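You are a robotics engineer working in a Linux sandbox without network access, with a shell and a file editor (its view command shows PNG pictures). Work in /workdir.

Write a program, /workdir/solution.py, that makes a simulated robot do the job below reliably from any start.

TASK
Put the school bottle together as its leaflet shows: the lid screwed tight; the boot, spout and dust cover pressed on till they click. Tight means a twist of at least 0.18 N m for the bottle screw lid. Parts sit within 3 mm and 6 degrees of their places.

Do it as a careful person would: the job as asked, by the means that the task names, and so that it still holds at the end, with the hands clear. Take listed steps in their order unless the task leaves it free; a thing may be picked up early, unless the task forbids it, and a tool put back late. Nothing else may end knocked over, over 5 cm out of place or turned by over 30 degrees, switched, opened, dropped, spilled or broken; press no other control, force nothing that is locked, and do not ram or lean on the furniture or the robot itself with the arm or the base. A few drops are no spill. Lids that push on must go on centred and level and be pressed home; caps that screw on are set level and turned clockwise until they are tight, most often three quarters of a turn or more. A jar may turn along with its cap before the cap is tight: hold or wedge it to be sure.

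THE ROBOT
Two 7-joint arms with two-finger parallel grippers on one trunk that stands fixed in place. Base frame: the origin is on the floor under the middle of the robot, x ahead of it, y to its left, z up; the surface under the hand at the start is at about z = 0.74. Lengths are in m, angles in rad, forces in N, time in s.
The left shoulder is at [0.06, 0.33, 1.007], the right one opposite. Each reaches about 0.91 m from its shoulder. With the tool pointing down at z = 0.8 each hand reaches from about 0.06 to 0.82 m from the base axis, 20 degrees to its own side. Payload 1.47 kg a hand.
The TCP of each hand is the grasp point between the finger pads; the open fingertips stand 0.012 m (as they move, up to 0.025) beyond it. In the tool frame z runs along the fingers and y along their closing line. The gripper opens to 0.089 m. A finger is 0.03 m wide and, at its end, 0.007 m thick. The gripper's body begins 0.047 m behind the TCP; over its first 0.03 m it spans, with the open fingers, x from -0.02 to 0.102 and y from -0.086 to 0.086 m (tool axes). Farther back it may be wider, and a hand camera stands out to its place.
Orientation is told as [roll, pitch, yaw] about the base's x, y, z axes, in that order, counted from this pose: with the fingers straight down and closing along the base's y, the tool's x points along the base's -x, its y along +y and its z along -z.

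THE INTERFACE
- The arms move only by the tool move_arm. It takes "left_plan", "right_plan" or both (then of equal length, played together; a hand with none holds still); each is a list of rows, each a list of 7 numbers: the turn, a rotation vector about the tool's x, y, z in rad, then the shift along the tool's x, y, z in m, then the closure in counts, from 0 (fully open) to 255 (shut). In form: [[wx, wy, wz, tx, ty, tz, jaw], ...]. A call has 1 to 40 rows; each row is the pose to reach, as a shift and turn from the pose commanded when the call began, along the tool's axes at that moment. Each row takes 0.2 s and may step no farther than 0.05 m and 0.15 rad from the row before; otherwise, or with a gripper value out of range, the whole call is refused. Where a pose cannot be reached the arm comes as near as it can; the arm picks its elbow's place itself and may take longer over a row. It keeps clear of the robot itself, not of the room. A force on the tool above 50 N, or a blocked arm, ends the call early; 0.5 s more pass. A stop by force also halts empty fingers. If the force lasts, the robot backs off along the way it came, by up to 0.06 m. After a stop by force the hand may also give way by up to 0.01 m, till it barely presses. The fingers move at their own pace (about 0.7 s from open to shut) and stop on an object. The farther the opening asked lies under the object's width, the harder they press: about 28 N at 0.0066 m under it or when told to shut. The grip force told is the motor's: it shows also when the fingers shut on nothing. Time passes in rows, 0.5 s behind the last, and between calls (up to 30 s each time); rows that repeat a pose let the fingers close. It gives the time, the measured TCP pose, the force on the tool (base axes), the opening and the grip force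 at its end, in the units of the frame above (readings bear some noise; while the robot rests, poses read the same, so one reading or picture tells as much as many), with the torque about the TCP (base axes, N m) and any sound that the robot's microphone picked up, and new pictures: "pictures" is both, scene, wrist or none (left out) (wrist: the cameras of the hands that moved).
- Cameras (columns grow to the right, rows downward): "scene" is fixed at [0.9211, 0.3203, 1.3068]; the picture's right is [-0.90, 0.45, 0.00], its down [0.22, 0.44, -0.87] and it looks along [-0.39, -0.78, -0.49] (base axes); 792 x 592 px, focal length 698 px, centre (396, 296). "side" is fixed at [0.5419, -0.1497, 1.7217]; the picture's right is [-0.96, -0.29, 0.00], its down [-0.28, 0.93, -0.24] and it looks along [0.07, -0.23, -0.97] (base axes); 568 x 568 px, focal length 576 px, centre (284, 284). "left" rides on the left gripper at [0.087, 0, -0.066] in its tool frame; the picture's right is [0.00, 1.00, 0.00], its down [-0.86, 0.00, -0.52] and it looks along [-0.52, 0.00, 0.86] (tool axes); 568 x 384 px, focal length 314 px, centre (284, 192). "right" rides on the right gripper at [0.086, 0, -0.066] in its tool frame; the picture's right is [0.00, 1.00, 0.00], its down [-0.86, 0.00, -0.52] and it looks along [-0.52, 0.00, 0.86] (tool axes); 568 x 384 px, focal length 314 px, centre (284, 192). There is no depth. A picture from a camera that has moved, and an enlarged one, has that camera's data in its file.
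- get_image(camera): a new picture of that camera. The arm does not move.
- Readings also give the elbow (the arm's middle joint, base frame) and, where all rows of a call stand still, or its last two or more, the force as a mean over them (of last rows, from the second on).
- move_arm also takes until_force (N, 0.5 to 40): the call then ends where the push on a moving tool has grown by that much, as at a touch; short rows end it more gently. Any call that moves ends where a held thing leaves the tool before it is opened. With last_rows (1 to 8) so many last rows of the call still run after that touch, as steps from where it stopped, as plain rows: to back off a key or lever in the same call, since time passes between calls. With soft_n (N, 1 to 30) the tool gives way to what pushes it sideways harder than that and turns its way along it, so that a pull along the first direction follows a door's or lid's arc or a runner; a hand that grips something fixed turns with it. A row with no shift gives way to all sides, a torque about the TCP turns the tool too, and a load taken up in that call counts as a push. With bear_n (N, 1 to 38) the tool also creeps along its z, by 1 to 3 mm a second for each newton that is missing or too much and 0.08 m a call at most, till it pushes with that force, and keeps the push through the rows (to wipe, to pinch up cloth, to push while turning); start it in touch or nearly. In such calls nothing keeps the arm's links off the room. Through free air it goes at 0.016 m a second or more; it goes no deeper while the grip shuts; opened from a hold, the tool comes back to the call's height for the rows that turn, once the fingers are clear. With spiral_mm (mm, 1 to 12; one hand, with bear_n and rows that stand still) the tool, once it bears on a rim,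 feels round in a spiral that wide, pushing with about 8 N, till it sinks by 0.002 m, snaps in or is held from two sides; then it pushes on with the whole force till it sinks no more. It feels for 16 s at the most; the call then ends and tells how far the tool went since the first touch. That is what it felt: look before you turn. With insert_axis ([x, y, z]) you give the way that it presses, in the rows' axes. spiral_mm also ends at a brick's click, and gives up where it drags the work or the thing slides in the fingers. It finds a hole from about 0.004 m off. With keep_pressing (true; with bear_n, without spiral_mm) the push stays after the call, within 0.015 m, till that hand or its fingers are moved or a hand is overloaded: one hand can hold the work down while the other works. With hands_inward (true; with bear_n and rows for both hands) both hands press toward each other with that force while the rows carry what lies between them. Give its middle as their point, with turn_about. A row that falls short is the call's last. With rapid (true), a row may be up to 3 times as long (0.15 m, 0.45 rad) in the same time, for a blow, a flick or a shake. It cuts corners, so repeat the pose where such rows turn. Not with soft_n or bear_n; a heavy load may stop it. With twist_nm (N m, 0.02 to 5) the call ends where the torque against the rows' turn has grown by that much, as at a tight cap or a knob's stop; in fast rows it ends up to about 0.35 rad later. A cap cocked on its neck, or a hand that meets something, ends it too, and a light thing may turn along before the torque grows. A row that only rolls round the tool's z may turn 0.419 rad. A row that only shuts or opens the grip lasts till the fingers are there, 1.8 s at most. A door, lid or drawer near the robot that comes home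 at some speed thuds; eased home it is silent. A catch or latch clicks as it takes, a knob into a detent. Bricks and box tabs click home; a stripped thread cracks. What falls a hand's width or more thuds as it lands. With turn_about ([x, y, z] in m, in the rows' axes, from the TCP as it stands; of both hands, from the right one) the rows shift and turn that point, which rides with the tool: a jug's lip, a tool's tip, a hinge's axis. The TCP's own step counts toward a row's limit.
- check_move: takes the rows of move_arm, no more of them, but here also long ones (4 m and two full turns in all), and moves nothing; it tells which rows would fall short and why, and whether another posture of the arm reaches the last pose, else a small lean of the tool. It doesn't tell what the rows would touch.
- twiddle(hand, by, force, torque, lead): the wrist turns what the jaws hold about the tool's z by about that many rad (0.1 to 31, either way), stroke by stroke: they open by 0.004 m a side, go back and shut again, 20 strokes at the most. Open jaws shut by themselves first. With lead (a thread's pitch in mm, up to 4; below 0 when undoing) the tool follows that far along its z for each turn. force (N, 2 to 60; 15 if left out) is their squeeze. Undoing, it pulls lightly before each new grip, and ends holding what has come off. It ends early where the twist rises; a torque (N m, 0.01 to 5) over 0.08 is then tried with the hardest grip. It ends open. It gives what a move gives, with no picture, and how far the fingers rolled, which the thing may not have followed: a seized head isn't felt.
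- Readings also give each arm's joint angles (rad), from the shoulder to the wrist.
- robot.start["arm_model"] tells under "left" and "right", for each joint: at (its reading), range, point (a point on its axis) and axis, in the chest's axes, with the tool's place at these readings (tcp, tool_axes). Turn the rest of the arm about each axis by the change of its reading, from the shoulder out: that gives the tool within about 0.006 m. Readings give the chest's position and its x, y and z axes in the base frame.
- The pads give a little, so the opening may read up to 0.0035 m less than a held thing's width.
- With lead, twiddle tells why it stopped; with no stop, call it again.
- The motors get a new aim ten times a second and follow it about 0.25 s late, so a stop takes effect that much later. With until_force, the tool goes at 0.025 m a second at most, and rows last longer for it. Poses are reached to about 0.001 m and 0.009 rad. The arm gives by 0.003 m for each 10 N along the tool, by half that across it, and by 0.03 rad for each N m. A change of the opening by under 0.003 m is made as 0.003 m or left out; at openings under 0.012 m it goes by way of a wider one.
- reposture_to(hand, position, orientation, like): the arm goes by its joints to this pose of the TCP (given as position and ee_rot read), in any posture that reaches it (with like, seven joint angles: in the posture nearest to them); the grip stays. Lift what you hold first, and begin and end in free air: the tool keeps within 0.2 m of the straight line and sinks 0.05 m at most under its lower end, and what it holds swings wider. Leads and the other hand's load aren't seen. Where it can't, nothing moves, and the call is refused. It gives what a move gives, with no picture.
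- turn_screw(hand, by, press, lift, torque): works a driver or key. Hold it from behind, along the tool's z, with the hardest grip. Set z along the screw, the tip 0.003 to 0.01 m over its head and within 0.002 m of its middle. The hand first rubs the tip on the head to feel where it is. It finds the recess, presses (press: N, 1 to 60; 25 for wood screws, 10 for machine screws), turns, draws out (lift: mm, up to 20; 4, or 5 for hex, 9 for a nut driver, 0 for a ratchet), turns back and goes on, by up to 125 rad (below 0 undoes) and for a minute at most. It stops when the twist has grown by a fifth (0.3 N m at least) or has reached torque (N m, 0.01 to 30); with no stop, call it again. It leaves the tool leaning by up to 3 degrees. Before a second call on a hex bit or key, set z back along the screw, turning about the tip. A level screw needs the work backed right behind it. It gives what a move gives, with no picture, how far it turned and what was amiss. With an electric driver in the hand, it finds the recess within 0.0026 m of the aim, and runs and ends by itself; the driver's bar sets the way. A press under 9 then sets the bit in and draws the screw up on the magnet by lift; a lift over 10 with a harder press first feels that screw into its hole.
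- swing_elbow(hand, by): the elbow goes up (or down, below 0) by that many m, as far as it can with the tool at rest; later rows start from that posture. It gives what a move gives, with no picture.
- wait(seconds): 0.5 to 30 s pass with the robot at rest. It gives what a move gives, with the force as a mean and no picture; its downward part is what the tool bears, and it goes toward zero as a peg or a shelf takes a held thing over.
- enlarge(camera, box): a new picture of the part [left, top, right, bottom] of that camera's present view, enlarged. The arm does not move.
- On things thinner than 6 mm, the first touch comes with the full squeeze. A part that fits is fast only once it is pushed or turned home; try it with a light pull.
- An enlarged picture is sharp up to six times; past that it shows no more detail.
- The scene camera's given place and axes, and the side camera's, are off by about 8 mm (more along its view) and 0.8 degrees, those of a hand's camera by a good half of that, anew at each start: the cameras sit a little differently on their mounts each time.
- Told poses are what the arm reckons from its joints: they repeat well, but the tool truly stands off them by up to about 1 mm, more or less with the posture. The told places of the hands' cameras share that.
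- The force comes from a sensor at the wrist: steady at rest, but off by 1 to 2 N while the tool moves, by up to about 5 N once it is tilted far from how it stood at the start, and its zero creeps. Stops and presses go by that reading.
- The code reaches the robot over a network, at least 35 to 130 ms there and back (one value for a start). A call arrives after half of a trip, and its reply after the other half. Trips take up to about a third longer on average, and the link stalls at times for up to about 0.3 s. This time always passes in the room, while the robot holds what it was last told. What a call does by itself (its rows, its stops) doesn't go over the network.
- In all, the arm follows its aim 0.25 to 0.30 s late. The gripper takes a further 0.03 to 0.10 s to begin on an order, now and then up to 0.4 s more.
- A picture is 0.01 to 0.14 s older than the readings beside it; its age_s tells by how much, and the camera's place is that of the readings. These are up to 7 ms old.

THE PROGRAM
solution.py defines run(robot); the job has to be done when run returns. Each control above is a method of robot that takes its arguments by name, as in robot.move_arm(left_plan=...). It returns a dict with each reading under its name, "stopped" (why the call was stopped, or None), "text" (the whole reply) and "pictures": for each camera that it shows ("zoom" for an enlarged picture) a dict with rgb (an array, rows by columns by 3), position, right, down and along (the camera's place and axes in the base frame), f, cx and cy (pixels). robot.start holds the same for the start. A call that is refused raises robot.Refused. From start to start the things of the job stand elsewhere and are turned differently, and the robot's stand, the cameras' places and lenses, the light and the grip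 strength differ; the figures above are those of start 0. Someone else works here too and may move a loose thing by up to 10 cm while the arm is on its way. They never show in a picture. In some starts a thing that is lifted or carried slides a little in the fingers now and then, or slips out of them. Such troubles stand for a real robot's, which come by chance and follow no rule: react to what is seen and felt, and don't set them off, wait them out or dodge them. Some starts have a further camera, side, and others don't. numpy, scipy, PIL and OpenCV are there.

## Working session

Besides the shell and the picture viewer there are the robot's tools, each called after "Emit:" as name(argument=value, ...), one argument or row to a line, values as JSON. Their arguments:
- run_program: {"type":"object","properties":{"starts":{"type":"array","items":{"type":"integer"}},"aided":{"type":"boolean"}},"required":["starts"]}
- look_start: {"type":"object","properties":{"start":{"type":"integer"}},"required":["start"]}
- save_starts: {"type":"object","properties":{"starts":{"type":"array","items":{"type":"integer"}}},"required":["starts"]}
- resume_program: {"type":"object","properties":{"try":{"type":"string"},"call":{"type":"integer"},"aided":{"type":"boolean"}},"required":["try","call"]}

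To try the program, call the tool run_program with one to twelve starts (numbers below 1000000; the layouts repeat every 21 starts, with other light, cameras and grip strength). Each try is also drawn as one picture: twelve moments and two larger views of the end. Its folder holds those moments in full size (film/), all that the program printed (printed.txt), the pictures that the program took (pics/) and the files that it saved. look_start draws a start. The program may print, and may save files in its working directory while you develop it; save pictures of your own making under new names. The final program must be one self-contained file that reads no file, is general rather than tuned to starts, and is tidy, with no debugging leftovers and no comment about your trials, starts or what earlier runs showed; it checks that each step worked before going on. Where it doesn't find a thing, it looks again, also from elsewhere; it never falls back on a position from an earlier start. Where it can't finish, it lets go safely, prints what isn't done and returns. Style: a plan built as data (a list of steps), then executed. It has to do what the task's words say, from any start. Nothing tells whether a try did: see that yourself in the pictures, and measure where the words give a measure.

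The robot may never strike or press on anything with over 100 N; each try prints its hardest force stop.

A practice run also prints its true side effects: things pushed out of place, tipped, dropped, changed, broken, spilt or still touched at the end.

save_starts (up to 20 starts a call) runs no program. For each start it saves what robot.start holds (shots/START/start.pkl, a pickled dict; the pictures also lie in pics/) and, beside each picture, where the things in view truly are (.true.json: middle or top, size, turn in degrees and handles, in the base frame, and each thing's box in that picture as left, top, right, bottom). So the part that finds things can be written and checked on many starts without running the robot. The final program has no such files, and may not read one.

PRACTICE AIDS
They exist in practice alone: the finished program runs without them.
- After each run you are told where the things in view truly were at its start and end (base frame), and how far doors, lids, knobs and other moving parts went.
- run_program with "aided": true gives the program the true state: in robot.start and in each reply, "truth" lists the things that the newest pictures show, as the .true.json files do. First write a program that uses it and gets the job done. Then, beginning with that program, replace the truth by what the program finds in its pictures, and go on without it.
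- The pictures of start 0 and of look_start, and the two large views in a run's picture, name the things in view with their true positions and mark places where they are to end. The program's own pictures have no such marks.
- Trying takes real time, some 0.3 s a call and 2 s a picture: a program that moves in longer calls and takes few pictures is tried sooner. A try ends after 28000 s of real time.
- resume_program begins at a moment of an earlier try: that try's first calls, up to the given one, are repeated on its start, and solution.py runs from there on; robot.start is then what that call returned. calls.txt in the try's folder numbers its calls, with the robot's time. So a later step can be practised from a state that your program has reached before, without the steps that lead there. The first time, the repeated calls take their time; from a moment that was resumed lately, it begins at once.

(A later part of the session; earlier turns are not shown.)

```bash
cd /workdir; cat src/40_arm.py src/50_bench.py
```

```text
# ---------------------------------------------------------------- the arms

DOWN = np.diag([-1.0, 1.0, -1.0])
WIDEST = 0.0889     # opening of the gripper
STRETCH = 0.628     # farthest that the wrist is asked to go from the shoulder
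SWING = 2.7         # farthest that the last joint is asked to turn from its middle


class Retry(Exception):
    """An attempt went wrong in a way that beginning the step again can mend."""


def tool(yaw, pitch=0.0):
    """Fingers down, or leaning by `pitch` toward the heading `yaw`; the camera is on the other side."""
    return turn(yaw * UP) @ turn([0, -pitch, 0]) @ DOWN


def fingertip(opening):
    """How far the linkage holds the fingertips beyond the TCP."""
    return np.sqrt(0.055 ** 2 - (0.0355 - (WIDEST - opening) / 2) ** 2) - 0.030


def fingers(opening):
    half, tip = opening / 2, fingertip(opening)
    return [Box((-0.016, 0.016), (side * half, side * (half + thick)), z) for side in (-1, 1)
            for thick, z in ((0.008, (tip - 0.012, tip)), (0.016, (-0.06, tip - 0.012)))]


def hand(opening):
    knuckle = 0.055 + 0.35 * opening
    return fingers(opening) + [Box((-0.02, 0.02), (-knuckle, knuckle), (-0.09, -0.035)),
                               Box((-0.034, 0.034), (-0.052, 0.052), (-0.16, -0.06)),
                               Box((-0.057, -0.03), (-0.019, 0.019), (-0.12, -0.08)),
                               Box((0.07, 0.11), (-0.017, 0.017), (-0.1, -0.058)),
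                               Box((0.03, 0.08), (-0.015, 0.015), (-0.125, -0.085)),
                               Box((-0.052, 0.052), (-0.052, 0.052), (-0.29, -0.16))]


class Arm:
    def __init__(self, robot, side, sounds):
        self.robot, self.side, self.sounds = robot, side, sounds
        self.opening, self.held = WIDEST, None
        self.shoulder = np.add(robot.start["chest position"], robot.start["arm_model"][side]["point"][1])
        self.read(robot.start)
        self.aim = self.pose
        self.rest = Pose(self.shoulder + [0.33, -0.05, 0.08], tool(0))

    def read(self, reply):
        def reading(name):
            return np.array(reply[f"{self.side}_{name}"], float)

        self.pose = Pose(reading("position"), Rotation.from_euler("xyz", reading("ee_rot")).as_matrix() @ DOWN)
        self.width, self.squeeze = float(reading("gripper_width")), float(reading("gripper_force"))
        self.force, self.moment, self.joints = reading("wrist_force"), reading("moment"), reading("joint angles")
        self.stopped = reply.get("stopped")
        self.lost_touch = "left the tool" in str(self.stopped)
        self.sounds += re.findall("snap|pop", str(reply.get("heard")))

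    def middle_yaw(self, point):
        return bearing(point - self.shoulder) + np.pi

    def angles(self, pose):
        """The yaw, unwrapped as the last joint turns, and the lean as a turn in the yawed frame."""
        lean, middle = turn_between(-UP, pose.axis), self.middle_yaw(pose.p)
        yaw = middle + wrap(bearing(-(lean.T @ pose.R)[:, 0]) - middle)
        return np.r_[yaw, turn(-yaw * UP) @ turn_vector(lean)]

    def swing(self, pose):
        return self.angles(pose)[0] - self.middle_yaw(pose.p)

    def wrist(self, pose):
        flange = pose.p - 0.247 * pose.axis
        return flange + 0.076 * turn_between(-UP, pose.axis) @ unit(flat(self.shoulder - flange))

    def stretch(self, pose):
        return np.linalg.norm(self.wrist(pose) - self.shoulder)

    def reaches(self, pose):
        return 0.22 < self.stretch(pose) < STRETCH and abs(self.swing(pose)) < SWING

    def drawn_in(self, pose):
        """The pose, brought toward the shoulder as far as the arm needs."""
        for _ in range(30):
            if self.stretch(pose) < STRETCH:
                break
            pose = pose + 0.005 * unit(flat(self.shoulder - pose.p))
        return pose

    def line(self, start, end, step=0.03):
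        a, b = self.angles(start), self.angles(end)
        count = int(np.ceil(max(np.linalg.norm(end.p - start.p) / step, np.linalg.norm(b - a) / 0.12, 1)))
        return [Pose(p, turn(angles[0] * UP) @ turn(angles[1:]) @ DOWN)
                for p, angles in zip(np.linspace(start.p, end.p, count + 1), np.linspace(a, b, count + 1))][1:]

    def play(self, poses, loaded=False, **options):
        """One call of move_arm through the poses. Under load they are aims, which the tool stands off."""
        origin, jaw = self.aim if loaded else self.pose, np.clip(255 * (1 - self.opening / WIDEST), 0, 255)
        rows = [np.r_[turn_vector(origin.R.T @ pose.R), origin.local(pose.p), jaw].tolist() for pose in poses]
        self.read(self.robot.move_arm(**{self.side + "_plan": rows}, **options))
        self.aim = self.pose if self.stopped else poses[-1]

    def follow(self, poses, **options):
        """Go through the poses; False if the move was stopped on the way."""
        while poses:
            count = next((k for k, pose in enumerate(poses)
                          if k == 36 or np.linalg.norm(turn_vector(self.pose.R.T @ pose.R)) > 1.9), len(poses))
            now, poses = poses[:count], poses[count:]
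            self.play(now, **options)
            lost_touch = self.lost_touch
            if lost_touch:
                self.play([self.pose] * 3)
            if self.held and self.squeeze < 3:
                raise Retry(f"the {self.held.name} has slipped out of the fingers")
            if lost_touch:
                passed = np.argmin([np.linalg.norm(self.pose.p - pose.p) + 0.2 * np.abs(self.pose.R - pose.R).max()
                                    for pose in now])
                poses = now[passed:] + poses
            elif self.stopped:
                return False
            elif np.linalg.norm(self.pose.p - now[-1].p) > 0.008:
                raise Retry(f"the {self.side} arm fell short")
        return True

    def move(self, target, step=0.03, **options):
        return self.follow(self.line(self.pose, target, step), **options)

    def settle(self, target, within=0.3 * MM):
        for _ in range(3):
            if np.linalg.norm(self.pose.p - target.p) < within:
                break
            self.play(self.line(self.pose, target, 0.01) + [target])

    def push(self, line, depth):
        """Aim deeper by `depth`, and undo what the load has bent the tool off the upright line through `line`."""
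        aim = Pose(self.aim.p + flat(line.p - self.pose.p) - depth * UP,
                   turn(0.7 * turn_vector(line.R @ self.pose.R.T)) @ self.aim.R)
        self.play(self.line(self.aim, aim, 1.2 * MM) + [aim], loaded=True)

    def relax(self):
        """Take the load off where the tool stands."""
        self.play(self.line(self.aim, self.pose, 4 * MM) + [self.pose], loaded=True)

    def untwist(self):
        """If the arm has wound itself up, rise to the height of its rest and go there in its first posture."""
        for _ in range(3):
            if np.abs(self.joints[[2, 4]]).max() < 1.2 and self.joints[5] > 0:
                return
            for _ in range(2):
                self.play(self.line(self.pose, self.pose + max(0, self.rest.p[2] - self.pose.p[2]) * UP))
            try:
                self.read(self.robot.reposture_to(hand=self.side, position=self.rest.p.tolist(), orientation=[0, 0, 0],
                                                  like=list(self.robot.start[self.side + "_joint angles"])))
                self.aim = self.pose
            except self.robot.Refused:
                self.play(self.line(self.pose, self.rest)[:14])
            log("untwisted", self.joints)

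    def grip(self, opening):
        self.opening = np.clip(opening, 0, WIDEST)
        self.play([self.pose])


# ---------------------------------------------------------------- the bench

AHEAD = (0.56, 0, 0)    # from the right shoulder to the middle of the table area that is surveyed


class Bench:
    """Knows where things are, and moves the right hand among them."""

    def __init__(self, robot):
        self.robot, self.sounds = robot, []
        self.right, self.left = Arm(robot, "right", self.sounds), Arm(robot, "left", self.sounds)
        self.camera = Camera("right")
        self.first_view = View(robot.start["pictures"]["right"], self.camera)
        self.hand_from_camera = self.first_view.told.inverse() * self.right.pose
        self.level = 0.74
        self.places = {}
        self.upright = set()
        self.work = None
        self.in_hand = None
        self.clutter = np.zeros((0, 3))

    # ---- seeing

    def bodies(self, *but):
        """What may hide a part: the other parts, and the left hand."""
        bodies = [(part.solids, pose) for part, pose in self.places.items() if part not in but]
        if self.right.held and self.right.held not in but:
            bodies.append((self.right.held.solids, self.right.pose * self.in_hand))
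        return bodies + [(hand(self.left.width), self.left.pose)]

    def place(self, part):
        if part not in self.places:
            raise Retry(f"the {part.name} has not been found")
        return self.places[part]

    def view(self, reply, name):
        view = View(reply["pictures"][name], self.camera)
        view.hand = view.told * self.hand_from_camera
        view.screens.append((fingers(self.right.width), view.hand))
        return view

    def look(self):
        self.right.play([self.right.pose] * 2)
        return self.view(self.robot.get_image(camera="right"), "right")

    def zoom(self, view, part, pose):
        corners = view.project(pose.apply(part.cloud))
        low, high = np.clip([corners.min(0), corners.max(0)], 0, view.size)
        size = view.size * np.clip(((high - low + 0.012 * view.scale(pose.p)) / view.size).max(), 1 / 5, 1)
        corner = np.clip((low + high - size) / 2, 0, view.size - size)
        return self.view(self.robot.enlarge(camera="right", box=[int(v) for v in (*corner, *(corner + size))]), "zoom")

    def measure(self, view, part, pose, screens):
        """Fit a part that rests near a pose: the pose, the support of its edges, and the close view."""
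        starts = [pose, slide_to_match(view, part, pose, 0.012, screens)[0]]
        pose, _ = max((fit([view], part, start, ON_TABLE, reach=3 * MM, screens=screens) for start in starts),
                      key=lambda item: item[1])
        close = self.zoom(view, part, pose)
        return *fit([close], part, pose, ON_TABLE, reach=1.2 * MM, screens=screens), close

    def locate(self, view, part):
        """Measure a part that should be in the view, near its known place."""
        screens = self.bodies(part)
        pose, support, _ = self.measure(view, part, self.place(part), screens)
        share = coverage(view, part, pose, screens)
        log("locate", part, pose, share, support)
        if support < 0.35 or share is not None and share < 0.25:
            del self.places[part]
            raise Retry(f"the {part.name} is not where it was")
        self.places[part] = pose
        return pose

    def check_places(self, view):
        """Make sure that the loose parts in the view are still where they were."""
        for part in self.loose():
            if part in self.places:
                share = coverage(view, part, self.places[part], self.bodies(part), least=0.7)
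                log("  seen", part, share) if share is not None and share < 0.4 else None
                if share is not None and share < 0.1:
                    raise Retry(f"the {part.name} is not where it was")
        return view

    def look_from(self, point, swing, height):
        """Look at a point of the table from above, with the last joint turned by `swing`."""
        yaw = self.right.middle_yaw(point) + swing
        self.right.opening = WIDEST
        self.travel(self.right.drawn_in(Pose(flat(point) - 0.37 * height * heading(yaw) + (self.level + height) * UP, tool(yaw))))
        return self.look()

    def survey_views(self, offset=AHEAD, swings=(-2.6, -1.3, 0.0, 1.4)):
        return [self.look_from(self.right.shoulder + offset, swing, 0.32) for swing in swings]

    def examine(self, part, point):
        """Look closely from three sides at a part that may have fallen over, and find how it lies."""
        self.places.pop(part, None)
        leans, screens, views, closes = np.radians([0, *part.leans]), self.bodies(), [], []
        for swing in np.array([2.1, 0.0, -2.1]) * (1 if self.right.swing(self.right.pose) > 0 else -1):
            views.append(self.look_from(point, swing, 0.14))
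            found = [pose for pose, _ in candidates(views[-1:], part, self.level, leans, screens)
                     if np.linalg.norm(flat(pose.p - point)) < 0.15]
            if found:
                point = found[0].apply(part.middle)
                closes.append(self.zoom(views[-1], part, found[0]))
        pose, support = tell_lie(views, closes, part, flat(point) + self.level * UP, screens)
        log("search", part, pose, np.degrees(bearing(pose.axis)), support)
        if support < 0.45:
            raise Retry(f"the {part.name} is not where it was")
        self.places[part] = pose

    def loose(self):
        """The parts that are still to go on."""
        return [part for part in PARTS if not self.work or part not in self.work.members]

    def search(self, views):
        """Find afresh the work and the loose parts, however they lie, looking from elsewhere for those that are missing.

        Only the parts that have not moved are still known to be upright.
        """
        before, self.places = self.places, {}
        missing = [self.work] * bool(self.work) + self.loose()
        for elsewhere in (None, (0.6, 0.17, 0), (0.45, -0.17, 0)):
            if elsewhere and missing:
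                views += self.survey_views(elsewhere, (1.0, -1.2))
            for part in list(missing):
                self.places.pop(part, None)
                pose, score = find(views, part, self.level, [0.0], self.bodies())
                if score < 0.4 or before and (part not in before or np.linalg.norm(pose.p - before[part].p) > 0.008):
                    self.upright.discard(part)
                if score < 0.7 and part not in self.upright and part is not self.work:
                    fallen = find(views, part, self.level, np.radians(part.leans), self.bodies())
                    pose, score = fallen if fallen[1] > score + 0.05 else (pose, score)
                log("search", part, pose, score)
                if score > 0.4:
                    self.places[part] = pose
                if score > 0.5:
                    missing.remove(part)
        self.map_table(views)

    def map_table(self, views):
        """Mark on a grid how far the bare table reaches round each point, and where unknown things stand on it."""
        self.cell = 0.005
        x, y = np.meshgrid(np.arange(0.1, 1.05, self.cell), np.arange(-0.9, 0.2, self.cell), indexing="ij")
        self.grid = np.stack([x, y, np.full_like(x, self.level)], -1)
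        points = self.grid.reshape(-1, 3)
        seen, table, wood = np.zeros((3, len(points)))
        for view in views:
            sees = view.sees(points, self.bodies())
            column, row = np.clip(view.project(points), 0, view.size - 1).round().astype(int).T
            seen += sees
            table += sees & view.table[row, column]
            wood += sees & view.wood[row, column]
        known = np.zeros(len(points), bool)
        for part, pose in self.places.items():
            known |= np.linalg.norm(flat(points - pose.apply(part.middle)), axis=1) < part.size + 0.008

        def cleaned(mask, *operations):
            mask = mask.reshape(x.shape).astype(np.uint8)
            for operation in operations:
                mask = cv2.morphologyEx(mask, operation, np.ones((3, 3)))
            return mask

        bare = cleaned(known | (table > 0.4 * seen), cv2.MORPH_OPEN, cv2.MORPH_CLOSE)
        self.room = cv2.distanceTransform(bare, cv2.DIST_L2, 5) * self.cell
        border = self.grid[cleaned(~known & (seen > 1) & (wood == 0), cv2.MORPH_CLOSE, cv2.MORPH_OPEN,
                                   cv2.MORPH_GRADIENT) > 0][::8]
        self.clutter = np.vstack([border + height * UP for height in np.arange(0.01, 0.17, 0.03)])

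    # ---- keeping clear

    def obstacles(self, *but):
        clouds = [pose.apply(part.cloud[::2]) for part, pose in self.places.items() if part not in but]
        return np.vstack(clouds + [self.left.pose.apply(box.surface(0.012)) for box in hand(self.left.width)])

    def clearance(self, poses, opening, cloud, load=True):
        """The least gap between the cloud and the hand, with what it holds, at any of the poses."""
        gap, boxes = 0.05, hand(opening)
        for pose in poses:
            near = pose.local(cloud[np.linalg.norm(cloud - (pose.p - 0.07 * pose.axis), axis=1) < 0.28])
            if len(near):
                gap = min(gap, *(box.distance(near).min() for box in boxes))
                for solid in self.right.held.solids if self.right.held and load else ():
                    gap = min(gap, solid.bounds.distance(self.in_hand.local(near) - solid.centre).min())
        return gap

    def travel(self, target):
        """Go up, across and down to a pose, as low as is safe."""
        arm, cloud = self.right, np.vstack([self.obstacles(), self.clutter])
        opening, best = max(arm.width, arm.opening), None
        wanted = min(0.025, *(self.clearance([end], opening, cloud) - 0.002 for end in (arm.pose, target)))
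        for lift in np.arange(0, 0.33, 0.02):
            height = max(arm.pose.p[2], target.p[2]) + lift
            over = [arm.drawn_in(end + (height - end.p[2]) * UP) for end in (arm.pose, target)]
            legs = [arm.line(arm.pose, over[0]), [arm.drawn_in(pose) for pose in arm.line(*over)], arm.line(over[1], target)]
            spare = min(self.clearance(legs[1], opening, cloud) - (0.025 if lift else max(wanted, 0.012)),
                        self.clearance(legs[0] + legs[2], opening, cloud) - min(wanted, 0.004))
            if best is None or spare > best[0]:
                best = spare, legs
            if spare >= 0:
                break
        for leg in best[1]:
            gap = arm.pose.inverse() * leg[-1]
            guard = {"until_force": 10} if leg[-1].p[2] < arm.pose.p[2] - 0.004 else {}
            if np.linalg.norm(gap.p) > 1.5 * MM or np.linalg.norm(turn_vector(gap.R)) > 0.015:
                if not arm.follow(leg, **guard):
                    raise Retry("the hand met something on its way")
```

```bash
cd /workdir; cat src/60_job.py
```

```text
# ---------------------------------------------------------------- handling

LEAD = 0.37 * MM    # how far the lid sinks for each radian
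TIGHT = 0.3         # N m to tighten it to
SHOULDER = 0.1259   # height of the bottle's shoulder over its foot


class Job(Bench):
    holding = False

    def hold_pose(self, place):
        """The left hand round the bottle between boot and band, nearly level, its camera on top.

        It comes in at an angle to its arm, which keeps the wrist joints off their ends.
        """
        yaw = bearing(place - self.left.shoulder) - 0.4
        return Pose(flat(place) + (self.level + 0.052) * UP - 0.006 * heading(yaw), tool(yaw + np.pi, 0.14 - np.pi / 2))

    def spot_worth(self, spot, work):
        """How well a spot suits the work: both hands reach it, and it is clear of the parts and the edge."""
        margin = self.room[tuple(np.clip((spot - self.grid[0, 0])[:2] / self.cell, 0, np.array(self.room.shape) - 1).astype(int))]
        left, right = (np.linalg.norm(flat(spot - arm.shoulder)) for arm in (self.left, self.right))
        if margin < 0.045 or left > 0.82 or not 0.3 < right < 0.6:
            return -np.inf
        ahead = unit(flat(self.hold_pose(spot).axis))
        worth = 2 * min(margin, 0.07) + 0.3 * min(margin, 0.11)
        for part, pose in self.places.items():
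            offset = flat(pose.apply(part.middle) - spot)
            distance = np.linalg.norm(offset)
            if part is not work:
                worth -= 5 * max(0, 0.06 + (0.035 if part is BOTTLE else part.size) - distance)
            if part not in (work, BOTTLE):
                worth -= 0.7 * max(0, 0.14 - distance)
            if part in (LID, SPOUT, COVER):
                worth -= 1.5 * max(0, 0.13 - np.linalg.norm(offset - np.clip(offset @ ahead, -0.25, 0) * ahead))
        return worth - 5 * max(0, 0.15 - np.linalg.norm(flat(self.clutter - spot), axis=1).min(initial=1))

    def choose_spot(self, work):
        spot = max(self.grid[::2, ::2].reshape(-1, 3), key=lambda spot: self.spot_worth(spot, work))
        log("spot", spot, self.spot_worth(spot, work))
        if self.spot_worth(spot, work) == -np.inf:
            raise Retry("there is no clear spot in reach of both hands")
        self.spot = flat(spot) + self.level * UP

    def survey(self):
        self.park_left()
        views = self.survey_views()
        self.camera.balance(views)
        rough = {part: found[0][0] for part in PARTS
                 if (found := candidates(views, part, self.level, [0.0])) and found[0][1] > 0.55}
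        calibrate(views, rough, 5 * MM, 0.008)
        log("mount", self.camera.mount * 1e3, len(rough))
        self.places, self.upright = {}, set(PARTS)
        self.search(views)

    def feel_table(self):
        arm = self.right
        self.choose_spot(BOOT)
        arm.opening = 0.0
        touch = min((Pose(self.spot + fingertip(0) * UP, tool(arm.middle_yaw(self.spot) + swing))
                     for swing in np.linspace(-2.4, 2.4, 13)),
                    key=lambda pose: -self.clearance([pose], 0.02, self.obstacles()))
        self.travel(touch + 0.06 * UP)
        arm.move(touch + 0.012 * UP, until_force=6)
        touched = not arm.move(touch + -0.015 * UP, step=0.0015, until_force=3)
        rise = arm.pose.p[2] - fingertip(0) - 0.5 * MM - self.level
        log("table", rise)
        arm.move(touch + 0.06 * UP)
        if not touched or rise > 0.01:
            raise Retry("there is no bare table at the chosen spot")
        self.level += rise
        self.spot = self.spot + rise * UP
        self.places = {part: pose + rise * UP for part, pose in self.places.items()}

    # ---- taking a part

    def grasp_at(self, part, pose, R):
        """The tool pose that has the part between the pads, their lowest corner at the part's grip height."""
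        slope = R[:, 0] @ pose.axis
        across = -0.007 * np.clip(slope / 0.4, -1, 1)
        crossing = pose.apply((part.tip + (0.015 - abs(across)) * abs(slope)) * UP)
        return Pose(crossing - R @ [across, 0, fingertip(part.width)], R)

    def backed(self, part, grasp):
        """The pose from which the fingers go straight in to the grasp."""
        behind = grasp.local(self.places[part].apply(part.cloud))[:, 2].min()
        return grasp + (behind - fingertip(part.width) - 0.03) * grasp.axis

    def plan_grasp(self, part):
        arm, pose, options = self.right, self.places[part], []
        others = self.obstacles(part)
        if LOOP in part.members:
            yaws = bearing(pose.R @ part.members[LOOP].R[:, 0]) + np.add.outer([0, np.pi], [-0.3, -0.15, 0, 0.15, 0.3]).ravel()
        else:
            yaws = arm.middle_yaw(pose.p) + np.linspace(-2.6, 2.6, 27)
        for yaw, pitch in itertools.product(yaws, (0, -0.1, -0.2, -0.3, -0.42, -0.55, -0.7, -0.85, 0.15, 0.3, 0.5)):
            grasp = self.grasp_at(part, pose, tool(yaw, pitch))
            above = self.backed(part, grasp)
            if arm.reaches(grasp + 0.01 * UP) and arm.reaches(above):
                cost = abs(pitch) + 0.01 * abs(arm.swing(grasp) - arm.swing(arm.pose)) + 0.02 * (pitch > 0)
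                options.append((cost, grasp, above))
        best, best_cost = None, np.inf
        for cost, grasp, above in sorted(options, key=lambda option: option[0]):
            if cost >= best_cost:
                break
            way = arm.line(above, grasp, 0.02) + [above]
            gap = self.clearance(way, part.width + 0.02, others)
            cost += 4 * max(0, 0.03 - gap) + 100 * max(0, 0.008 - gap)
            cost += 6 * max(0, 0.035 - self.clearance(way, part.width + 0.02, self.clutter))
            if cost < best_cost and gap > 0.001:
                best, best_cost = grasp, cost
        if best is None:
            raise Retry(f"no way to take the {part.name}")
        log("grasp", part, arm.swing(best), arm.angles(best)[1:], best_cost)
        return best

    def take(self, part, planned, width):
        """Grip the part as planned, wherever the camera now shows it, and lift it."""
        arm, grip = self.right, self.places[part].inverse() * planned
        arm.opening = min(WIDEST, part.width + 0.02)
        self.travel(self.backed(part, planned))
        grasp = self.locate(self.check_places(self.look()), part) * grip
        arm.move(self.backed(part, grasp))
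        if not arm.move(grasp, step=0.005, until_force=6):
            raise Retry(f"the hand met something on its way to the {part.name}")
        pose = self.locate(self.look(), part)
        arm.settle(pose * grip, 0.5 * MM)
        arm.grip(width - max(0.012, part.give + 0.004))
        log("closed", part, arm.width, arm.squeeze, arm.force, arm.joints)
        del self.places[part]
        if arm.squeeze < 3 or not arm.opening < arm.width < width + 0.003:
            raise Retry(f"the {part.name} is not between the fingers")
        arm.held, self.in_hand = part, arm.pose.inverse() * pose
        self.in_hand.p[1] -= self.in_hand.apply(part.middle)[1]
        if not arm.move(arm.pose + 0.012 * UP):
            raise Retry(f"the {part.name} did not come up")

    def pick(self, part):
        self.set_upright(part)
        self.take(part, self.plan_grasp(part), part.width)

    # ---- a part that has fallen over

    def turning_grips(self, part, lean):
        """Grips on a part that lies at a lean, each with the most upright pose that it can set down. Best first."""
        tips, body = (np.vstack([box.surface(1) for box in boxes]) for boxes in (fingers(part.girth), hand(part.girth)[4:]))

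        def headroom(pose):
            if pose.lean < np.pi - 1.21:
                return -1
            return min(pose.apply(tips)[:, 2].min() - MM, pose.apply(body)[:, 2].min() - 0.008)

        fallen, options = part.resting(lean, 0, 0 * UP), []
        ends = [part.resting(less, 0, 0 * UP) for less in np.arange(0, lean - 0.5, 0.1)]
        for yaw, pitch, across, depth in itertools.product((0, np.pi), np.arange(-1.2, 1.21, 0.1),
                                                           (-0.008, 0, 0.008), (0.004, 0.008, 0.012)):
            R = tool(yaw, pitch)
            grasp = Pose(fallen.apply(part.waist * UP) - R @ [across, 0, fingertip(part.girth) - depth], R)
            grip = fallen.inverse() * grasp
            if headroom(grasp) > 0 and self.clearance([grip], part.girth + 0.004, part.cloud) > 0.0015:
                end = next((end for end in ends if headroom(end * grip) > -0.006), None)
                if end:
                    drop = max(0, -headroom(end * grip))
                    options.append((end.lean + 20 * drop + 10 * (abs(across) - depth), grip, end + drop * UP))
        return [option[1:] for option in sorted(options, key=lambda option: option[0])]

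    def plan_turn(self, part, place):
        """Tool poses to take a fallen part and to set it down at `place`, as upright as the hand can turn it."""
        arm, pose = self.right, self.places[part]
        others, opening = np.vstack([self.obstacles(part), self.clutter]), min(WIDEST, part.width + 0.02)
        spins = np.arange(0, 2 * np.pi, 0.3) if pose.lean > 3 else [bearing(pose.axis)]
        sideways = arm.middle_yaw(place) + np.add.outer([0, 0.4, -0.4, 0.8, -0.8], [np.pi / 2, -np.pi / 2]).ravel()

        def forearm_clear(pose):
            forearm = np.linspace(arm.wrist(pose), arm.shoulder, 12)
            return np.linalg.norm(forearm[:, None] - others[::10], axis=2).min() > 0.075

        def first_free(poses):
            ways = ([pose, pose + -0.06 * pose.axis, pose + 0.05 * UP] for pose in poses)
            return next((way[0] for way in ways if all(map(arm.reaches, way)) and forearm_clear(way[0])
                         and self.clearance(way, opening, others) > 0.006), None)

        centre = flat(pose.apply(part.middle)) + self.level * UP
        for grip, end in self.turning_grips(part, pose.lean):
            grasp = first_free(part.resting(pose.lean, spin, centre) * grip for spin in spins)
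            put = grasp and first_free(Pose(place, turn(spin * UP)) * end * grip for spin in sideways)
            if put:
                log("turn", part, np.degrees(pose.lean), np.degrees(end.lean), arm.angles(grasp), arm.swing(grasp), arm.angles(put), arm.swing(put), grip.inverse().apply(part.waist * UP) * 1e3)
                return grasp, put
        raise Retry(f"no way to take the fallen {part.name}")

    def straighten(self):
        """Rise and point the fingers down again the way they leant, so that the wrist does not turn over."""
        arm = self.right
        self.travel(arm.drawn_in(Pose(flat(arm.pose.p) + (self.level + 0.12) * UP, tool(arm.angles(arm.pose)[0]))))
        log("  joints", arm.joints)

    def set_upright(self, part):
        """Make sure that a part stands on its foot, turning it back with a new grip for each quarter turn."""
        point = self.place(part).apply(part.middle)
        for _ in range(5):
            if part in self.upright or not part.leans:
                return self.upright.add(part)
            self.examine(part, point)
            if self.places[part].lean < 0.2:
                return self.upright.add(part)
            point = self.free_place()
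            grasp, put = self.plan_turn(part, point)
            self.take(part, grasp, part.girth)
            self.straighten()
            self.set_down(put, 0.04)
            self.straighten()
            self.right.untwist()
        raise Retry(f"the {part.name} does not stay upright")

    # ---- putting a part

    def see_load(self, view):
        """Measure how the held part sits in the fingers now. A squashed one is taken to be midway between them."""
        part, axes = self.right.held, view.hand.R
        still, slid = np.multiply([STILL_IN_HAND, SLID_IN_HAND], [1, 0.05, 1, 0.05, 1, 1] if part.give else 1)
        rough, _ = fit([view], part, view.hand * self.in_hand, slid, axes, reach=4 * MM)
        close = self.zoom(view, part, rough)
        pose, support = fit_either(close, part, close.hand * self.in_hand, still, slid, axes, rough)
        share = coverage(view, part, pose) or 0
        log("load", part, support, share)
        if support < 0.2 or share < 0.15:
            raise Retry(f"the {part.name} is not in the fingers as it was taken")
        self.in_hand = close.hand.inverse() * pose

    def release(self):
        arm, part = self.right, self.right.held
        self.places[part] = arm.pose * self.in_hand
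        arm.grip(part.width + 0.012)
        arm.held = None
        self.withdraw()

    def withdraw(self):
        """Back the open fingers out along their axis, till they are over the things near them."""
        arm = self.right
        cloud = self.obstacles()
        near = cloud[np.linalg.norm(flat(cloud - arm.pose.p), axis=1) < 0.04]
        depth = fingertip(0) + 0.012 - arm.pose.local(near)[:, 2].min(initial=1)
        if depth > 0:
            arm.move(arm.drawn_in(arm.pose + -min(depth, 0.12) * arm.pose.axis), step=0.015)

    def aside(self, pose, distance):
        """The pose, moved so that the camera sees past the held part to what would lie under it."""
        return pose + -distance * unit(flat(pose.R[:, 0]))

    def peek(self, over):
        """The pose beside `over` that shows the camera most of the work."""
        work = self.work
        points = self.places[work].apply(work.cloud[work.cloud[:, 2] > work.height - 0.03])

        def worth(distance):
            pose = self.aside(over, distance)
            view = copy.copy(self.first_view)
            view.told = pose * self.hand_from_camera.inverse()
            seen = view.sees(points, [(fingers(self.right.width), pose), (self.right.held.solids, pose * self.in_hand)])
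            return seen.mean() - 3 * abs(distance) - (not self.right.reaches(pose))

        return self.aside(over, max(np.arange(-0.06, 0.061, 0.005), key=worth))

    def plan_put(self, foot, rise):
        """The tool pose that has the held part's foot at `foot`, coming down by `rise`."""
        arm, part, options = self.right, self.right.held, []
        others = np.vstack([self.obstacles(self.work), self.clutter])
        for spin in np.radians(np.arange(0, 360, 5)):
            put = Pose(foot, turn(spin * UP)) * self.in_hand.inverse()
            way = [put, put + rise * UP, self.aside(put + rise * UP, 0.04)]
            if not all(map(arm.reaches, way)):
                continue
            cost = 50 * max(0, 0.02 - self.clearance(way, part.width + 0.012, others, load=False))
            if part is LOOP:
                cost += abs(wrap(spin - bearing(foot - self.left.shoulder) + np.pi / 2))
            cost += 0.1 * abs(arm.swing(put) - (2.4 if part is LID else arm.swing(arm.pose)))
            options.append((cost, spin))
        if not options:
            raise Retry(f"no way to bring the {part.name} to its place")
        return turn(min(options)[1] * UP)

    def set_down(self, put, rise):
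        """Lower the hand to a pose, or till what it holds meets the table, and let go."""
< truncated lines 285-322 >
...elf.places.update(poses)

    def lower(self, put):
        """Lower the held part toward its seat, pushing if it fits tightly. Returns how far short it is."""
        arm, part = self.right, self.right.held
        enough = 0.007 if part is BASKET else part.short + 0.002   # beside its flange the fingertips meet the neck first
        arm.move(put + -MM * UP, step=0.002, until_force=3)
        log("lowered", part, (arm.pose.p - put.p) * 1e3, arm.force, arm.width)
        for _ in range(60):
            if arm.pose.p[2] - put.p[2] < enough or arm.force[2] > 0.55 * arm.squeeze:
                break
            arm.push(put, 2.5 * MM)
            log("  pushed", (arm.pose.p - put.p) * 1e3, arm.force)
        arm.relax()
        return arm.pose.p[2] - put.p[2]

    def work_is_there(self):
        share = coverage(self.look(), self.work, self.places[self.work], self.bodies(self.work))
        log("there", self.work, share)
        return share is None or share > 0.25

    def bring(self, part):
        """Take the part and leave it on the work, trying a little to each side if it does not enter."""
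        arm, rise = self.right, part.entry - part.seat + 0.012
        self.pick(part)
        offsets = [0 * UP, 0 * UP] + [1.5 * MM * heading(angle) for angle in np.radians([0, 180, 60, 240, 120, 300])]
        for offset in offsets:
            R = self.plan_put(self.place(self.work).p + part.seat * UP, rise)
            self.travel(self.peek(Pose(self.places[self.work].p + (part.seat + rise) * UP, R) * self.in_hand.inverse()))
            view = self.look()
            self.see_load(view)
            put = Pose(self.locate(view, self.work).p + part.seat * UP + offset, R) * self.in_hand.inverse()
            arm.move(put + rise * UP, step=0.012, until_force=8)
            arm.settle(put + (rise - 0.007) * UP)
            short = self.lower(put)
            if short < (0.003 if part is COVER else part.entry - part.seat - 0.0025) and self.work_is_there():
                self.upright.discard(part)
                return self.release()
            arm.move(put + rise * UP, step=0.004)
        raise Retry(f"the {part.name} does not go on")

    def overlook(self, height):
        """Look down on the work from just over the given height."""
        arm, foot = self.right, self.place(self.work).p
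        yaw = arm.middle_yaw(foot) + np.clip(arm.swing(arm.pose), -2.5, 2.5)
        self.travel(arm.drawn_in(Pose(foot + (height + 0.035) * UP, tool(yaw))))
        return self.look()

    def inspect(self, part, short):
        """Whether the part sits on the work, about `short` over its seat. If so it counts to the work from now on."""
        under = self.work.under if part in self.work.members else self.work
        foot = self.place(self.work)
        spin = bearing(foot.R.T @ self.places[part].R[:, 0]) if part in self.places else 0.0
        seat = Pose((part.seat + short) * UP, turn(spin * UP))
        both = under.plus(part, seat)
        view, screens = self.overlook(both.height), self.bodies(self.work, part)
        foot, support, close = self.measure(view, both, foot, screens)
        screens.append((under.solids, foot))
        pose, part_support = fit_either(close, part, foot * seat, ON_TABLE, ON_BOTTLE, screens=screens)
        share, off = coverage(view, part, pose, screens) or 0, foot.inverse() * pose + -seat.p
        log("inspect", part, foot, support, "off", off.p * 1e3, np.degrees(pose.lean), part_support, share)
        proud = off.p[2] + part.width / 2 * np.sin(pose.lean)
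        if part_support < 0.35 or share < 0.15 or proud > 3 * MM or np.linalg.norm(flat(off.p)) > part.play + 2.5 * MM:
            return False
        self.places = {other: place for other, place in self.places.items() if other not in (self.work, part)}
        self.work = under.plus(part, Pose(flat(off.p) + (part.seat + max(0, short + off.p[2])) * UP,
                                          turn(bearing(off.R[:, 0]) * UP)))
        self.places[self.work] = foot
        return True

    def push_down(self, part, done):
        """Push on the part's top with the fingertips, harder step by step, till `done` says so.

        The bottle's rim is too thin for that, so it is held by the neck and pushed on the shoulder.
        """
        arm, by_neck = self.right, part is BOTTLE
        ledge, opening = (SHOULDER, part.width) if by_neck else (part.height, part.rim)
        highest = max(self.work.height, 0 if part in self.work.members else part.entry + part.height)
        foot = self.locate(self.overlook(highest), self.work).p
        home = Pose(foot + (part.seat + ledge + fingertip(opening)) * UP, tool(arm.angles(arm.pose)[0]))
        over = home + (highest - part.seat - ledge + 0.006) * UP
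        arm.grip(opening + 0.012 * by_neck)
        arm.settle(over)
        if by_neck:
            if not arm.move(home + 0.004 * UP, step=0.004, until_force=6):
                raise Retry("the hand met something on its way to the neck")
            arm.grip(opening - 0.012)
        if not arm.move(home + -0.003 * UP, step=0.0015, until_force=3):
            for _ in range(60):
                arm.push(home, 2.5 * MM)
                log("  press", (arm.pose.p - home.p) * 1e3, arm.force, arm.width)
                short = arm.pose.p[2] - home.p[2]
                if done(short) or arm.force[2] > 40 or short < -0.004 or arm.stopped and not arm.lost_touch:
                    break
            arm.relax()
        if by_neck:
            arm.grip(opening + 0.012)
        arm.move(over + 0.006 * UP, step=0.005)

    def perched(self, part):
        """Whether the part is on the work already, home or not."""
        if part in self.upright and part in self.places:
            return False
        view, foot = self.overlook(max(self.work.height, part.entry + part.height)), self.place(self.work)
        poses = [Pose(foot.p + height * UP, turn(spin * UP))
                 for height in np.arange(part.seat, part.entry + 0.004, 0.003) for spin in part.spins(0, 24)]
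        shares = [coverage(view, part, pose, self.bodies(part)) or 0 for pose in poses]
        log("perched", part, max(shares))
        if max(shares) > 0.45:
            self.places[part] = poses[np.argmax(shares)]
        return max(shares) > 0.45

    def put_on(self, part):
        if not self.perched(part):
            self.sounds.clear()
            self.bring(part)
        if not self.inspect(part, part.short):
            if not self.perched(part):
                raise Retry(f"the {part.name} has come off")
            self.push_down(part, lambda short: short < part.short + 0.002 and self.right.force[2] > 10)
            if not self.inspect(part, part.short):
                raise Retry(f"the {part.name} is not in its place")

    def press(self, part):
        """Press till the part clicks, and a little more; after a doubtful sound, as hard as is safe."""
        heard = []

        def done(_):
            heard.append(self.sounds == ["snap"])
            return heard[-3:] == [True] * 3

        self.push_down(part, done)
        if self.sounds[-1:] != ["snap"]:
            raise Retry(f"the {part.name} did not click home")
        if not self.inspect(part, 0.0):
            raise Retry(f"the {part.name} is not in its place")

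    # ---- the lid

    def park_left(self):
        self.left.move(Pose(self.left.shoulder + [0.3, -0.08, 0.08], tool(0.5)), step=0.04)
        self.holding = False

    def hold_bottle(self):
        arm, grasp = self.left, self.hold_pose(self.place(self.work).p)
        back = -unit(flat(grasp.axis))
        self.travel(self.right.drawn_in(self.right.pose + (0.06 * UP - 0.11 * back)))
        self.holding = True
        arm.move(grasp + 0.12 * back + 0.2 * UP)
        if not arm.move(grasp + 0.09 * back, until_force=12):
            raise Retry("the left hand met something")
        grasp = self.hold_pose(self.locate(self.overlook(self.work.height), self.work).p)
        if not arm.move(grasp, step=0.005, until_force=8):
            raise Retry("the left hand met something")
        arm.settle(grasp, 0.5 * MM)
        arm.grip(0.04)
        log("left", (arm.pose.p - grasp.p) * 1e3, arm.width, arm.squeeze, arm.force)
        if not 0.049 < arm.width < 0.057:
            raise Retry("the left hand has not got the bottle")

    def let_go_bottle(self):
        arm, back = self.left, -unit(flat(self.left.pose.axis))
        if self.holding:
            arm.grip(WIDEST)
            arm.move(arm.pose + 0.1 * back, step=0.015)
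            arm.move(arm.pose + 0.03 * back + 0.2 * UP)
            self.park_left()

    def stroke(self, axis):
        """Turn the lid clockwise as far as the wrist goes. Returns the angle, and whether it got tight."""
        arm, start = self.right, self.right.swing(self.right.pose)

        def turned(angles):
            poses = (arm.aim.turned(turn(-angle * UP), axis) + -LEAD * angle * UP for angle in angles)
            return list(itertools.takewhile(lambda pose: arm.reaches(pose) and arm.swing(pose) > -SWING, poses))

        while poses := turned(0.05 * np.arange(1, 37)):
            arm.play(poses, loaded=True, twist_nm=0.13)
            log("turn", start - arm.swing(arm.pose), arm.pose.p * 1e3, arm.force, arm.moment, bool(arm.stopped))
            for _ in range(8 if arm.stopped else 0):
                arm.play((turned([0.02]) or [arm.aim]) * 2, loaded=True)
                log("tighten", arm.moment)
                if arm.moment[2] > TIGHT:
                    return start - arm.swing(arm.pose), True
        return start - arm.swing(arm.pose), False

    def grip_lid(self, axis, height, swing):
        arm = self.right
        grasp = self.grasp_at(LID, Pose(axis + height * UP), tool(arm.middle_yaw(axis) + swing))
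        if not arm.move(grasp, step=0.004, **({"until_force": 6} if arm.pose.p[2] > grasp.p[2] + 0.004 else {})):
            raise Retry("the hand met something on its way to the lid")
        arm.settle(grasp)
        arm.grip(LID.width - 0.012)
        if abs(arm.width - LID.width) > 0.003:
            raise Retry("the lid is not between the fingers")
        return grasp

    def screw_tight(self):
        arm = self.right
        self.hold_bottle()
        foot = self.place(self.work).p
        arm.opening = LID.width + 0.012
        self.travel(Pose(foot + (self.work.height + 0.035) * UP, tool(arm.middle_yaw(foot) + 2.6)))
        axis, height, turned = self.locate(self.look(), self.work).p, self.work.members[LID].p[2], 0.0
        while True:
            grasp = self.grip_lid(axis, max(height - LEAD * turned, LID.seat), 2.6)
            for _ in range(6):
                if arm.force[2] < 7 and turned == 0:
                    arm.push(grasp, 2 * MM)
            angle, tight = self.stroke(axis)
            turned += angle
            arm.relax()
            arm.grip(LID.width + 0.012)
            if tight or turned > 24 or angle < 1:
                break
        log("screwed", turned, tight)
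        self.withdraw()
        if not tight:
            raise Retry("the lid does not get tight")
        if not self.inspect(LID, 0.0):
            raise Retry("the lid is tight before it is down")

    # ---- when something has gone wrong

    def free_hands(self):
        """Set down what the right hand holds, or open it where it is, and take the left hand away."""
        arm, part = self.right, self.right.held
        if not part or arm.squeeze < 3:
            arm.held = None
            arm.grip(arm.width + 0.012)
            self.withdraw()
        elif part in self.upright:
            arm.untwist()
            self.stand(self.free_place())
        else:
            self.set_down(arm.pose + (self.level - (arm.pose * self.in_hand).apply(part.cloud)[:, 2].min()) * UP, 0.02)
        arm.untwist()
        self.let_go_bottle()

    def free_place(self):
        """Bare table in easy reach, away from the edge and from all things."""
        points, room = self.grid[::2, ::2].reshape(-1, 3), self.room[::2, ::2].ravel()
        usable = (room > 0.04) & (np.linalg.norm(flat(points - self.right.shoulder - AHEAD), axis=1) < 0.26)
        if not usable.any():
            raise Retry("there is no free place on the table")
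        points, room = flat(points[usable]) + self.level * UP, room[usable]
        things = np.vstack([self.obstacles()[::20], self.clutter, self.spot])
        gaps = np.linalg.norm(flat(points[:, None] - things), axis=2).min(1)
        reach = np.linalg.norm(flat(points - self.right.shoulder), axis=1)
        return points[np.argmax(np.minimum(gaps, 0.09) + np.minimum(room, 0.12) - 3 * np.maximum(0, reach - 0.58))]

    def regroup(self):
        """Empty the hands, look at everything anew, and bring the work back if it stands badly."""
        self.free_hands()
        self.search(self.survey_views())
        if self.work and SPOUT not in self.work.members:
            self.spot = self.place(self.work).p
            if self.spot_worth(self.spot, self.work) < -0.1:
                self.take_to_spot(self.work)

    def retire(self):
        self.free_hands()
        self.travel(self.right.rest)


# ---------------------------------------------------------------- the plan

PLAN = [
    ("find the parts and a clear spot", Job.survey),
    ("feel the height of the table", Job.feel_table),
    ("stand the boot on the clear spot", Job.take_to_spot, BOOT),
    ("check the camera against the boot", Job.calibrate_on_boot),
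    ("set the bottle in the boot", Job.put_on, BOTTLE),
    ("press the bottle into the boot", Job.press, BOTTLE),
    ("slide the grip band down the bottle", Job.put_on, BAND),
    ("lay the carry loop round the neck", Job.put_on, LOOP),
    ("hang the fruit basket in the mouth", Job.put_on, BASKET),
    ("set the lid on the neck", Job.put_on, LID),
    ("hold the bottle and screw the lid tight", Job.screw_tight),
    ("let go of the bottle", Job.let_go_bottle),
    ("set the spout on the lid", Job.put_on, SPOUT),
    ("press the spout home", Job.press, SPOUT),
    ("set the dust cover over the spout", Job.put_on, COVER),
    ("press the dust cover home", Job.press, COVER),
    ("take the hands clear", Job.retire),
]
ATTEMPTS = 5


def run(robot):
    job = Job(robot)

    def attempt(text, *actions):
        try:
            for action in actions:
                action()
        except (Retry, robot.Refused) as trouble:
            print(f"{text}: {trouble}")
            log("RETRY", str(trouble))
            return False
        return True

    for number, (text, method, *arguments) in enumerate(PLAN):
        log("==", text)
        step = partial(method, job, *arguments)
        if not (attempt(text, step) or any(attempt(text, job.regroup, step) for _ in range(ATTEMPTS - 1))):
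            attempt("let go", job.retire)
            print("not done: " + "; ".join(step[0] for step in PLAN[number:]))
            return
    print("done")
```

```bash
cd /workdir; sed -n 280,326p src/60_job.py; echo ------; sed -n 70,92p src/30_view.py; cat dev/hook.py; cat dev/sm.sh; ls runs | tail -8
```

```text
            raise Retry(f"no way to bring the {part.name} to its place")
        return turn(min(options)[1] * UP)

    def set_down(self, put, rise):
        """Lower the hand to a pose, or till what it holds meets the table, and let go."""
        self.travel(put + rise * UP)
        self.right.move(put + -0.003 * UP, step=0.002, until_force=3)
        log("stand", (self.right.pose.p - put.p) * 1e3, self.right.width, self.right.joints)
        self.release()

    def stand(self, place):
        part, pose = self.right.held, Pose(place, self.plan_put(place, 0.02))
        self.set_down(pose * self.in_hand.inverse(), 0.02)
        self.places[part] = pose

    def take_to_spot(self, part):
        self.choose_spot(part)
        self.pick(part)
        self.stand(self.spot)
        self.work = part

    def calibrate_on_boot(self):
        """Look at the boot from three sides: it stands in one place only if the camera's mount is right."""
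        arm, views, before = self.right, [], self.camera.mount
        for swing in np.array([2.1, 0.0, -2.1]) * (1 if arm.swing(arm.pose) > 0 else -1):
            over = Pose(self.place(BOOT).p + 0.07 * UP, tool(arm.middle_yaw(self.spot) + swing))
            while self.clearance([over], arm.width, self.obstacles(BOOT)) < 0.015:
                over = over + 0.02 * UP
            self.travel(over)
            view = self.look()
            self.places[BOOT], score = slide_to_match(view, BOOT, self.places[BOOT], 0.015, self.bodies(BOOT))
            if score < 0.4:
                raise Retry("the boot is not where it was")
            views.append(self.zoom(view, BOOT, self.places[BOOT]))
        poses = {BOOT: fit(views, BOOT, self.places[BOOT], ON_TABLE, reach=4 * MM)[0]}
        calibrate(views, poses, 3 * MM, 1e-5)
        supports = [fit([view], BOOT, poses[BOOT], [1e-5] * 6, reach=MM)[1] for view in views]
        log("mount", self.camera.mount * 1e3, np.array(supports))
        log("locate", BOOT, poses[BOOT], 0, 0)
        if min(supports) < 0.4:
            self.camera.mount = before
            raise Retry("the views of the boot do not agree")
        self.places.update(poses)

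    def lower(self, put):
        """Lower the held part toward its seat, pushing if it fits tightly. Returns how far short it is."""
        arm, part = self.right, self.right.held
------
    @cached_property
    def tones(self):
        """The hue (degrees) and saturation of each pixel."""
        colour = chroma(np.log(self.smooth + 8)) - self.camera.cast
        return np.angle(colour, deg=True), np.abs(colour)

    @cached_property
    def wood(self):
        hue, saturation = self.tones
        return (hue > -10) & (hue < 55) & (saturation > 0.06) & (self.smooth.max(2) > 45)

    @cached_property
    def table(self):
        return self.wood & (self.tones[1] < 0.48)

    @cached_property
    def against_table(self):
        """How much brighter, warmer and yellower each pixel is than the table around it."""
        logs = np.log(self.smooth + 8)
        usual = np.median(logs[self.table] if self.table.any() else logs.reshape(-1, 3), axis=0)
        small = cv2.resize(np.where(self.table[..., None], logs, usual), None, fx=0.25, fy=0.25)
        ground = cv2.medianBlur((small * 45).astype(np.uint8), 21).astype(np.float32) / 45
        r, g, b = (logs - cv2.resize(ground, tuple(self.size))).transpose(2, 0, 1)


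import pickle as _pk, traceback as _tb, time as _time
_TN={'bottle boot':BOOT,'school bottle':BOTTLE,'grip band':BAND,'carry loop':LOOP,'fruit basket insert':BASKET,'bottle screw lid':LID,'drinking spout':SPOUT,'dust cover':COVER}
_S=dict(truth={},n=0,pics=[],lines=[],t=0,k=0)
def _fmt(x):
    if isinstance(x,Part): return x.name
    if isinstance(x,Pose): return _fmt(x.p*1e3)+('' if x.lean<.002 else ' lean %.1f'%np.degrees(x.lean))
    if isinstance(x,np.ndarray): return '['+' '.join('%.*f'%(1 if np.abs(x).max()>3 else 2,v) for v in x.ravel())+']'
    if isinstance(x,(float,np.floating)): return '%.4f'%x if abs(x)<.1 else '%.2f'%x
    if isinstance(x,str) and '\n' in x: return ' | '.join(l[:200] for l in x.split('\n') if l.startswith(('left_joint','right_joint','left_elbow')) or not l.startswith(("left_","right_","chest","time_s","stops so")))
    return str(x)[:160]
def _true(part):
    t=_S['truth'].get(part if part in PARTS else BOTTLE)
    if not t: return ''
    a=np.radians(t['yaw']); p=np.array(t['centre'])-(0.012*heading(a) if part is LOOP else 0)
    return ' T[%.0f %.0f %.0f] tilt %s'%(p[0]*1e3,p[1]*1e3,t['foot_top_z'][0]*1e3,t['tilt'])
_RESUME=None
def _work(j): return j.work and [(q.name,v.p,v.R) for q,v in j.work.members.items()]
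def _state(j):
    d={k:v for k,v in vars(j).items() if isinstance(v,(bool,int,float,np.ndarray,np.floating,str))}
    return dict(upright=[q.name for q in j.upright],plain=d,places={q.name:(v.p,v.R) for q,v in j.places.items()},work=_work(j),mount=j.camera.mount,cast=j.camera.cast,opening=(j.right.opening,j.left.opening),start=_S['start'])
def log(*a):
    if a[0]=='==': _S.setdefault('states',{})[_S['n']]=dict(_state(_S['job']),text=a[1])
    parts=[x for x in a if isinstance(x,Part)]
    a=a+((_S['job'].right.joints,) if a[0]=='==' else ())
    _S['lines'].append('%3d/%-3d '%(_S['n'],len(_S['pics']))+' '.join(_fmt(x) for x in a)+(_true(parts[0]) if parts and a[0] in('locate','search','inspect','load','perched') else ''))
class _Proxy:
    def __init__(s,r): s._r=r; s.start=r.start; s.Refused=r.Refused
    def __getattr__(s,name):
        f=getattr(s._r,name)
        def call(**k):
            r=f(**k); _S['n']+=1
            if r.get('truth') is not None and r.get('pictures'): _S['truth']={_TN[t['name']]:t for t in r['truth'] if t['name'] in _TN}
            for cam,p in (r.get('pictures') or {}).items():
                j=_S['job']
                _S['pics'].append(dict(n=_S['n'],cam=k.get('camera'),kind=cam,pic={**p,'rgb':cv2.imencode('.png',p['rgb'])[1]},read={q:v for q,v in r.items() if q not in('pictures','text')},hand=1,work=_work(j),width=j.right.width,hfc=(j.hand_from_camera.p,j.hand_from_camera.R),mount=j.camera.mount.copy(),cast=j.camera.cast,level=j.level,places={q.name:(v.p,v.R) for q,v in j.places.items()},held=j.right.held and (j.right.held.name,j.in_hand.p,j.in_hand.R)))
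            t=r.get('text','')
            odd=[l[:200] for l in t.split('\n') if l.startswith('heard') or 'reach' in l or 'clear of' in l]
            if r.get('stopped') and 'as much as was asked' not in r['stopped']: odd.append(r['stopped'][:200])
            if odd: log('   !',*odd,np.array(r.get('right_joint angles',[0])))
            return r
        return call
_init=Job.__init__
def _init2(s,robot):
    _S['start']={**robot.start,'pictures':{'right':robot.start['pictures']['right']}} if not _RESUME else _RESUME['start']
    if _RESUME: robot.start=_RESUME['start']
    _init(s,robot); _S['job']=s
    if _RESUME:
        r=robot.wait(seconds=.5); N={q.name:q for q in PARTS}
        for arm,o in zip((s.right,s.left),_RESUME['opening']): arm.read(r); arm.aim=arm.pose; arm.opening=o
        for k,(n,p,R) in enumerate(_RESUME['work'] or []): s.work=s.work.plus(N[n],Pose(p,R)) if k else N[n]
        if s.work: N[s.work.name]=s.work
        vars(s).update(_RESUME['plain']); s.places={N[k]:Pose(*v) for k,v in _RESUME['places'].items()}
        s.upright={N[k] for k in _RESUME['upright'] if k in N}
        s.camera.mount,s.camera.cast=_RESUME['mount'],_RESUME['cast']
        del PLAN[:[p[0] for p in PLAN].index(_RESUME['text'])]
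Job.__init__=_init2
_run=run
def run(robot):
    t=_time.process_time()
    try: _run(_Proxy(robot))
    except Exception: log(_tb.format_exc()[-900:].replace('\n',' | ')); print(_tb.format_exc()[-500:])
    finally:
        open('log.txt','w').write('\n'.join(_S['lines'])+'\ncpu %.0f\n'%(_time.process_time()-t)); _pk.dump(_S['pics'],open('pics.pkl','wb')); _pk.dump(_S.get('states'),open('states.pkl','wb'))
#!/bin/bash
# sm.sh RUN : the odd lines of each log
for d in /workdir/runs/$1*; do echo "## $d $(tail -n1 $d/log.txt)"; grep -E "RETRY|Traceback|File|!|mount|spot \[|screwed|perched|  seen${2:+|$2}" $d/log.txt | grep -vE 'heard: snap$|torque grew' | cut -c1-${3:-210}; done
041_start161
041_start164
041_start170
041_start172
041_start185
041_start19
041_start195
042_start164
```

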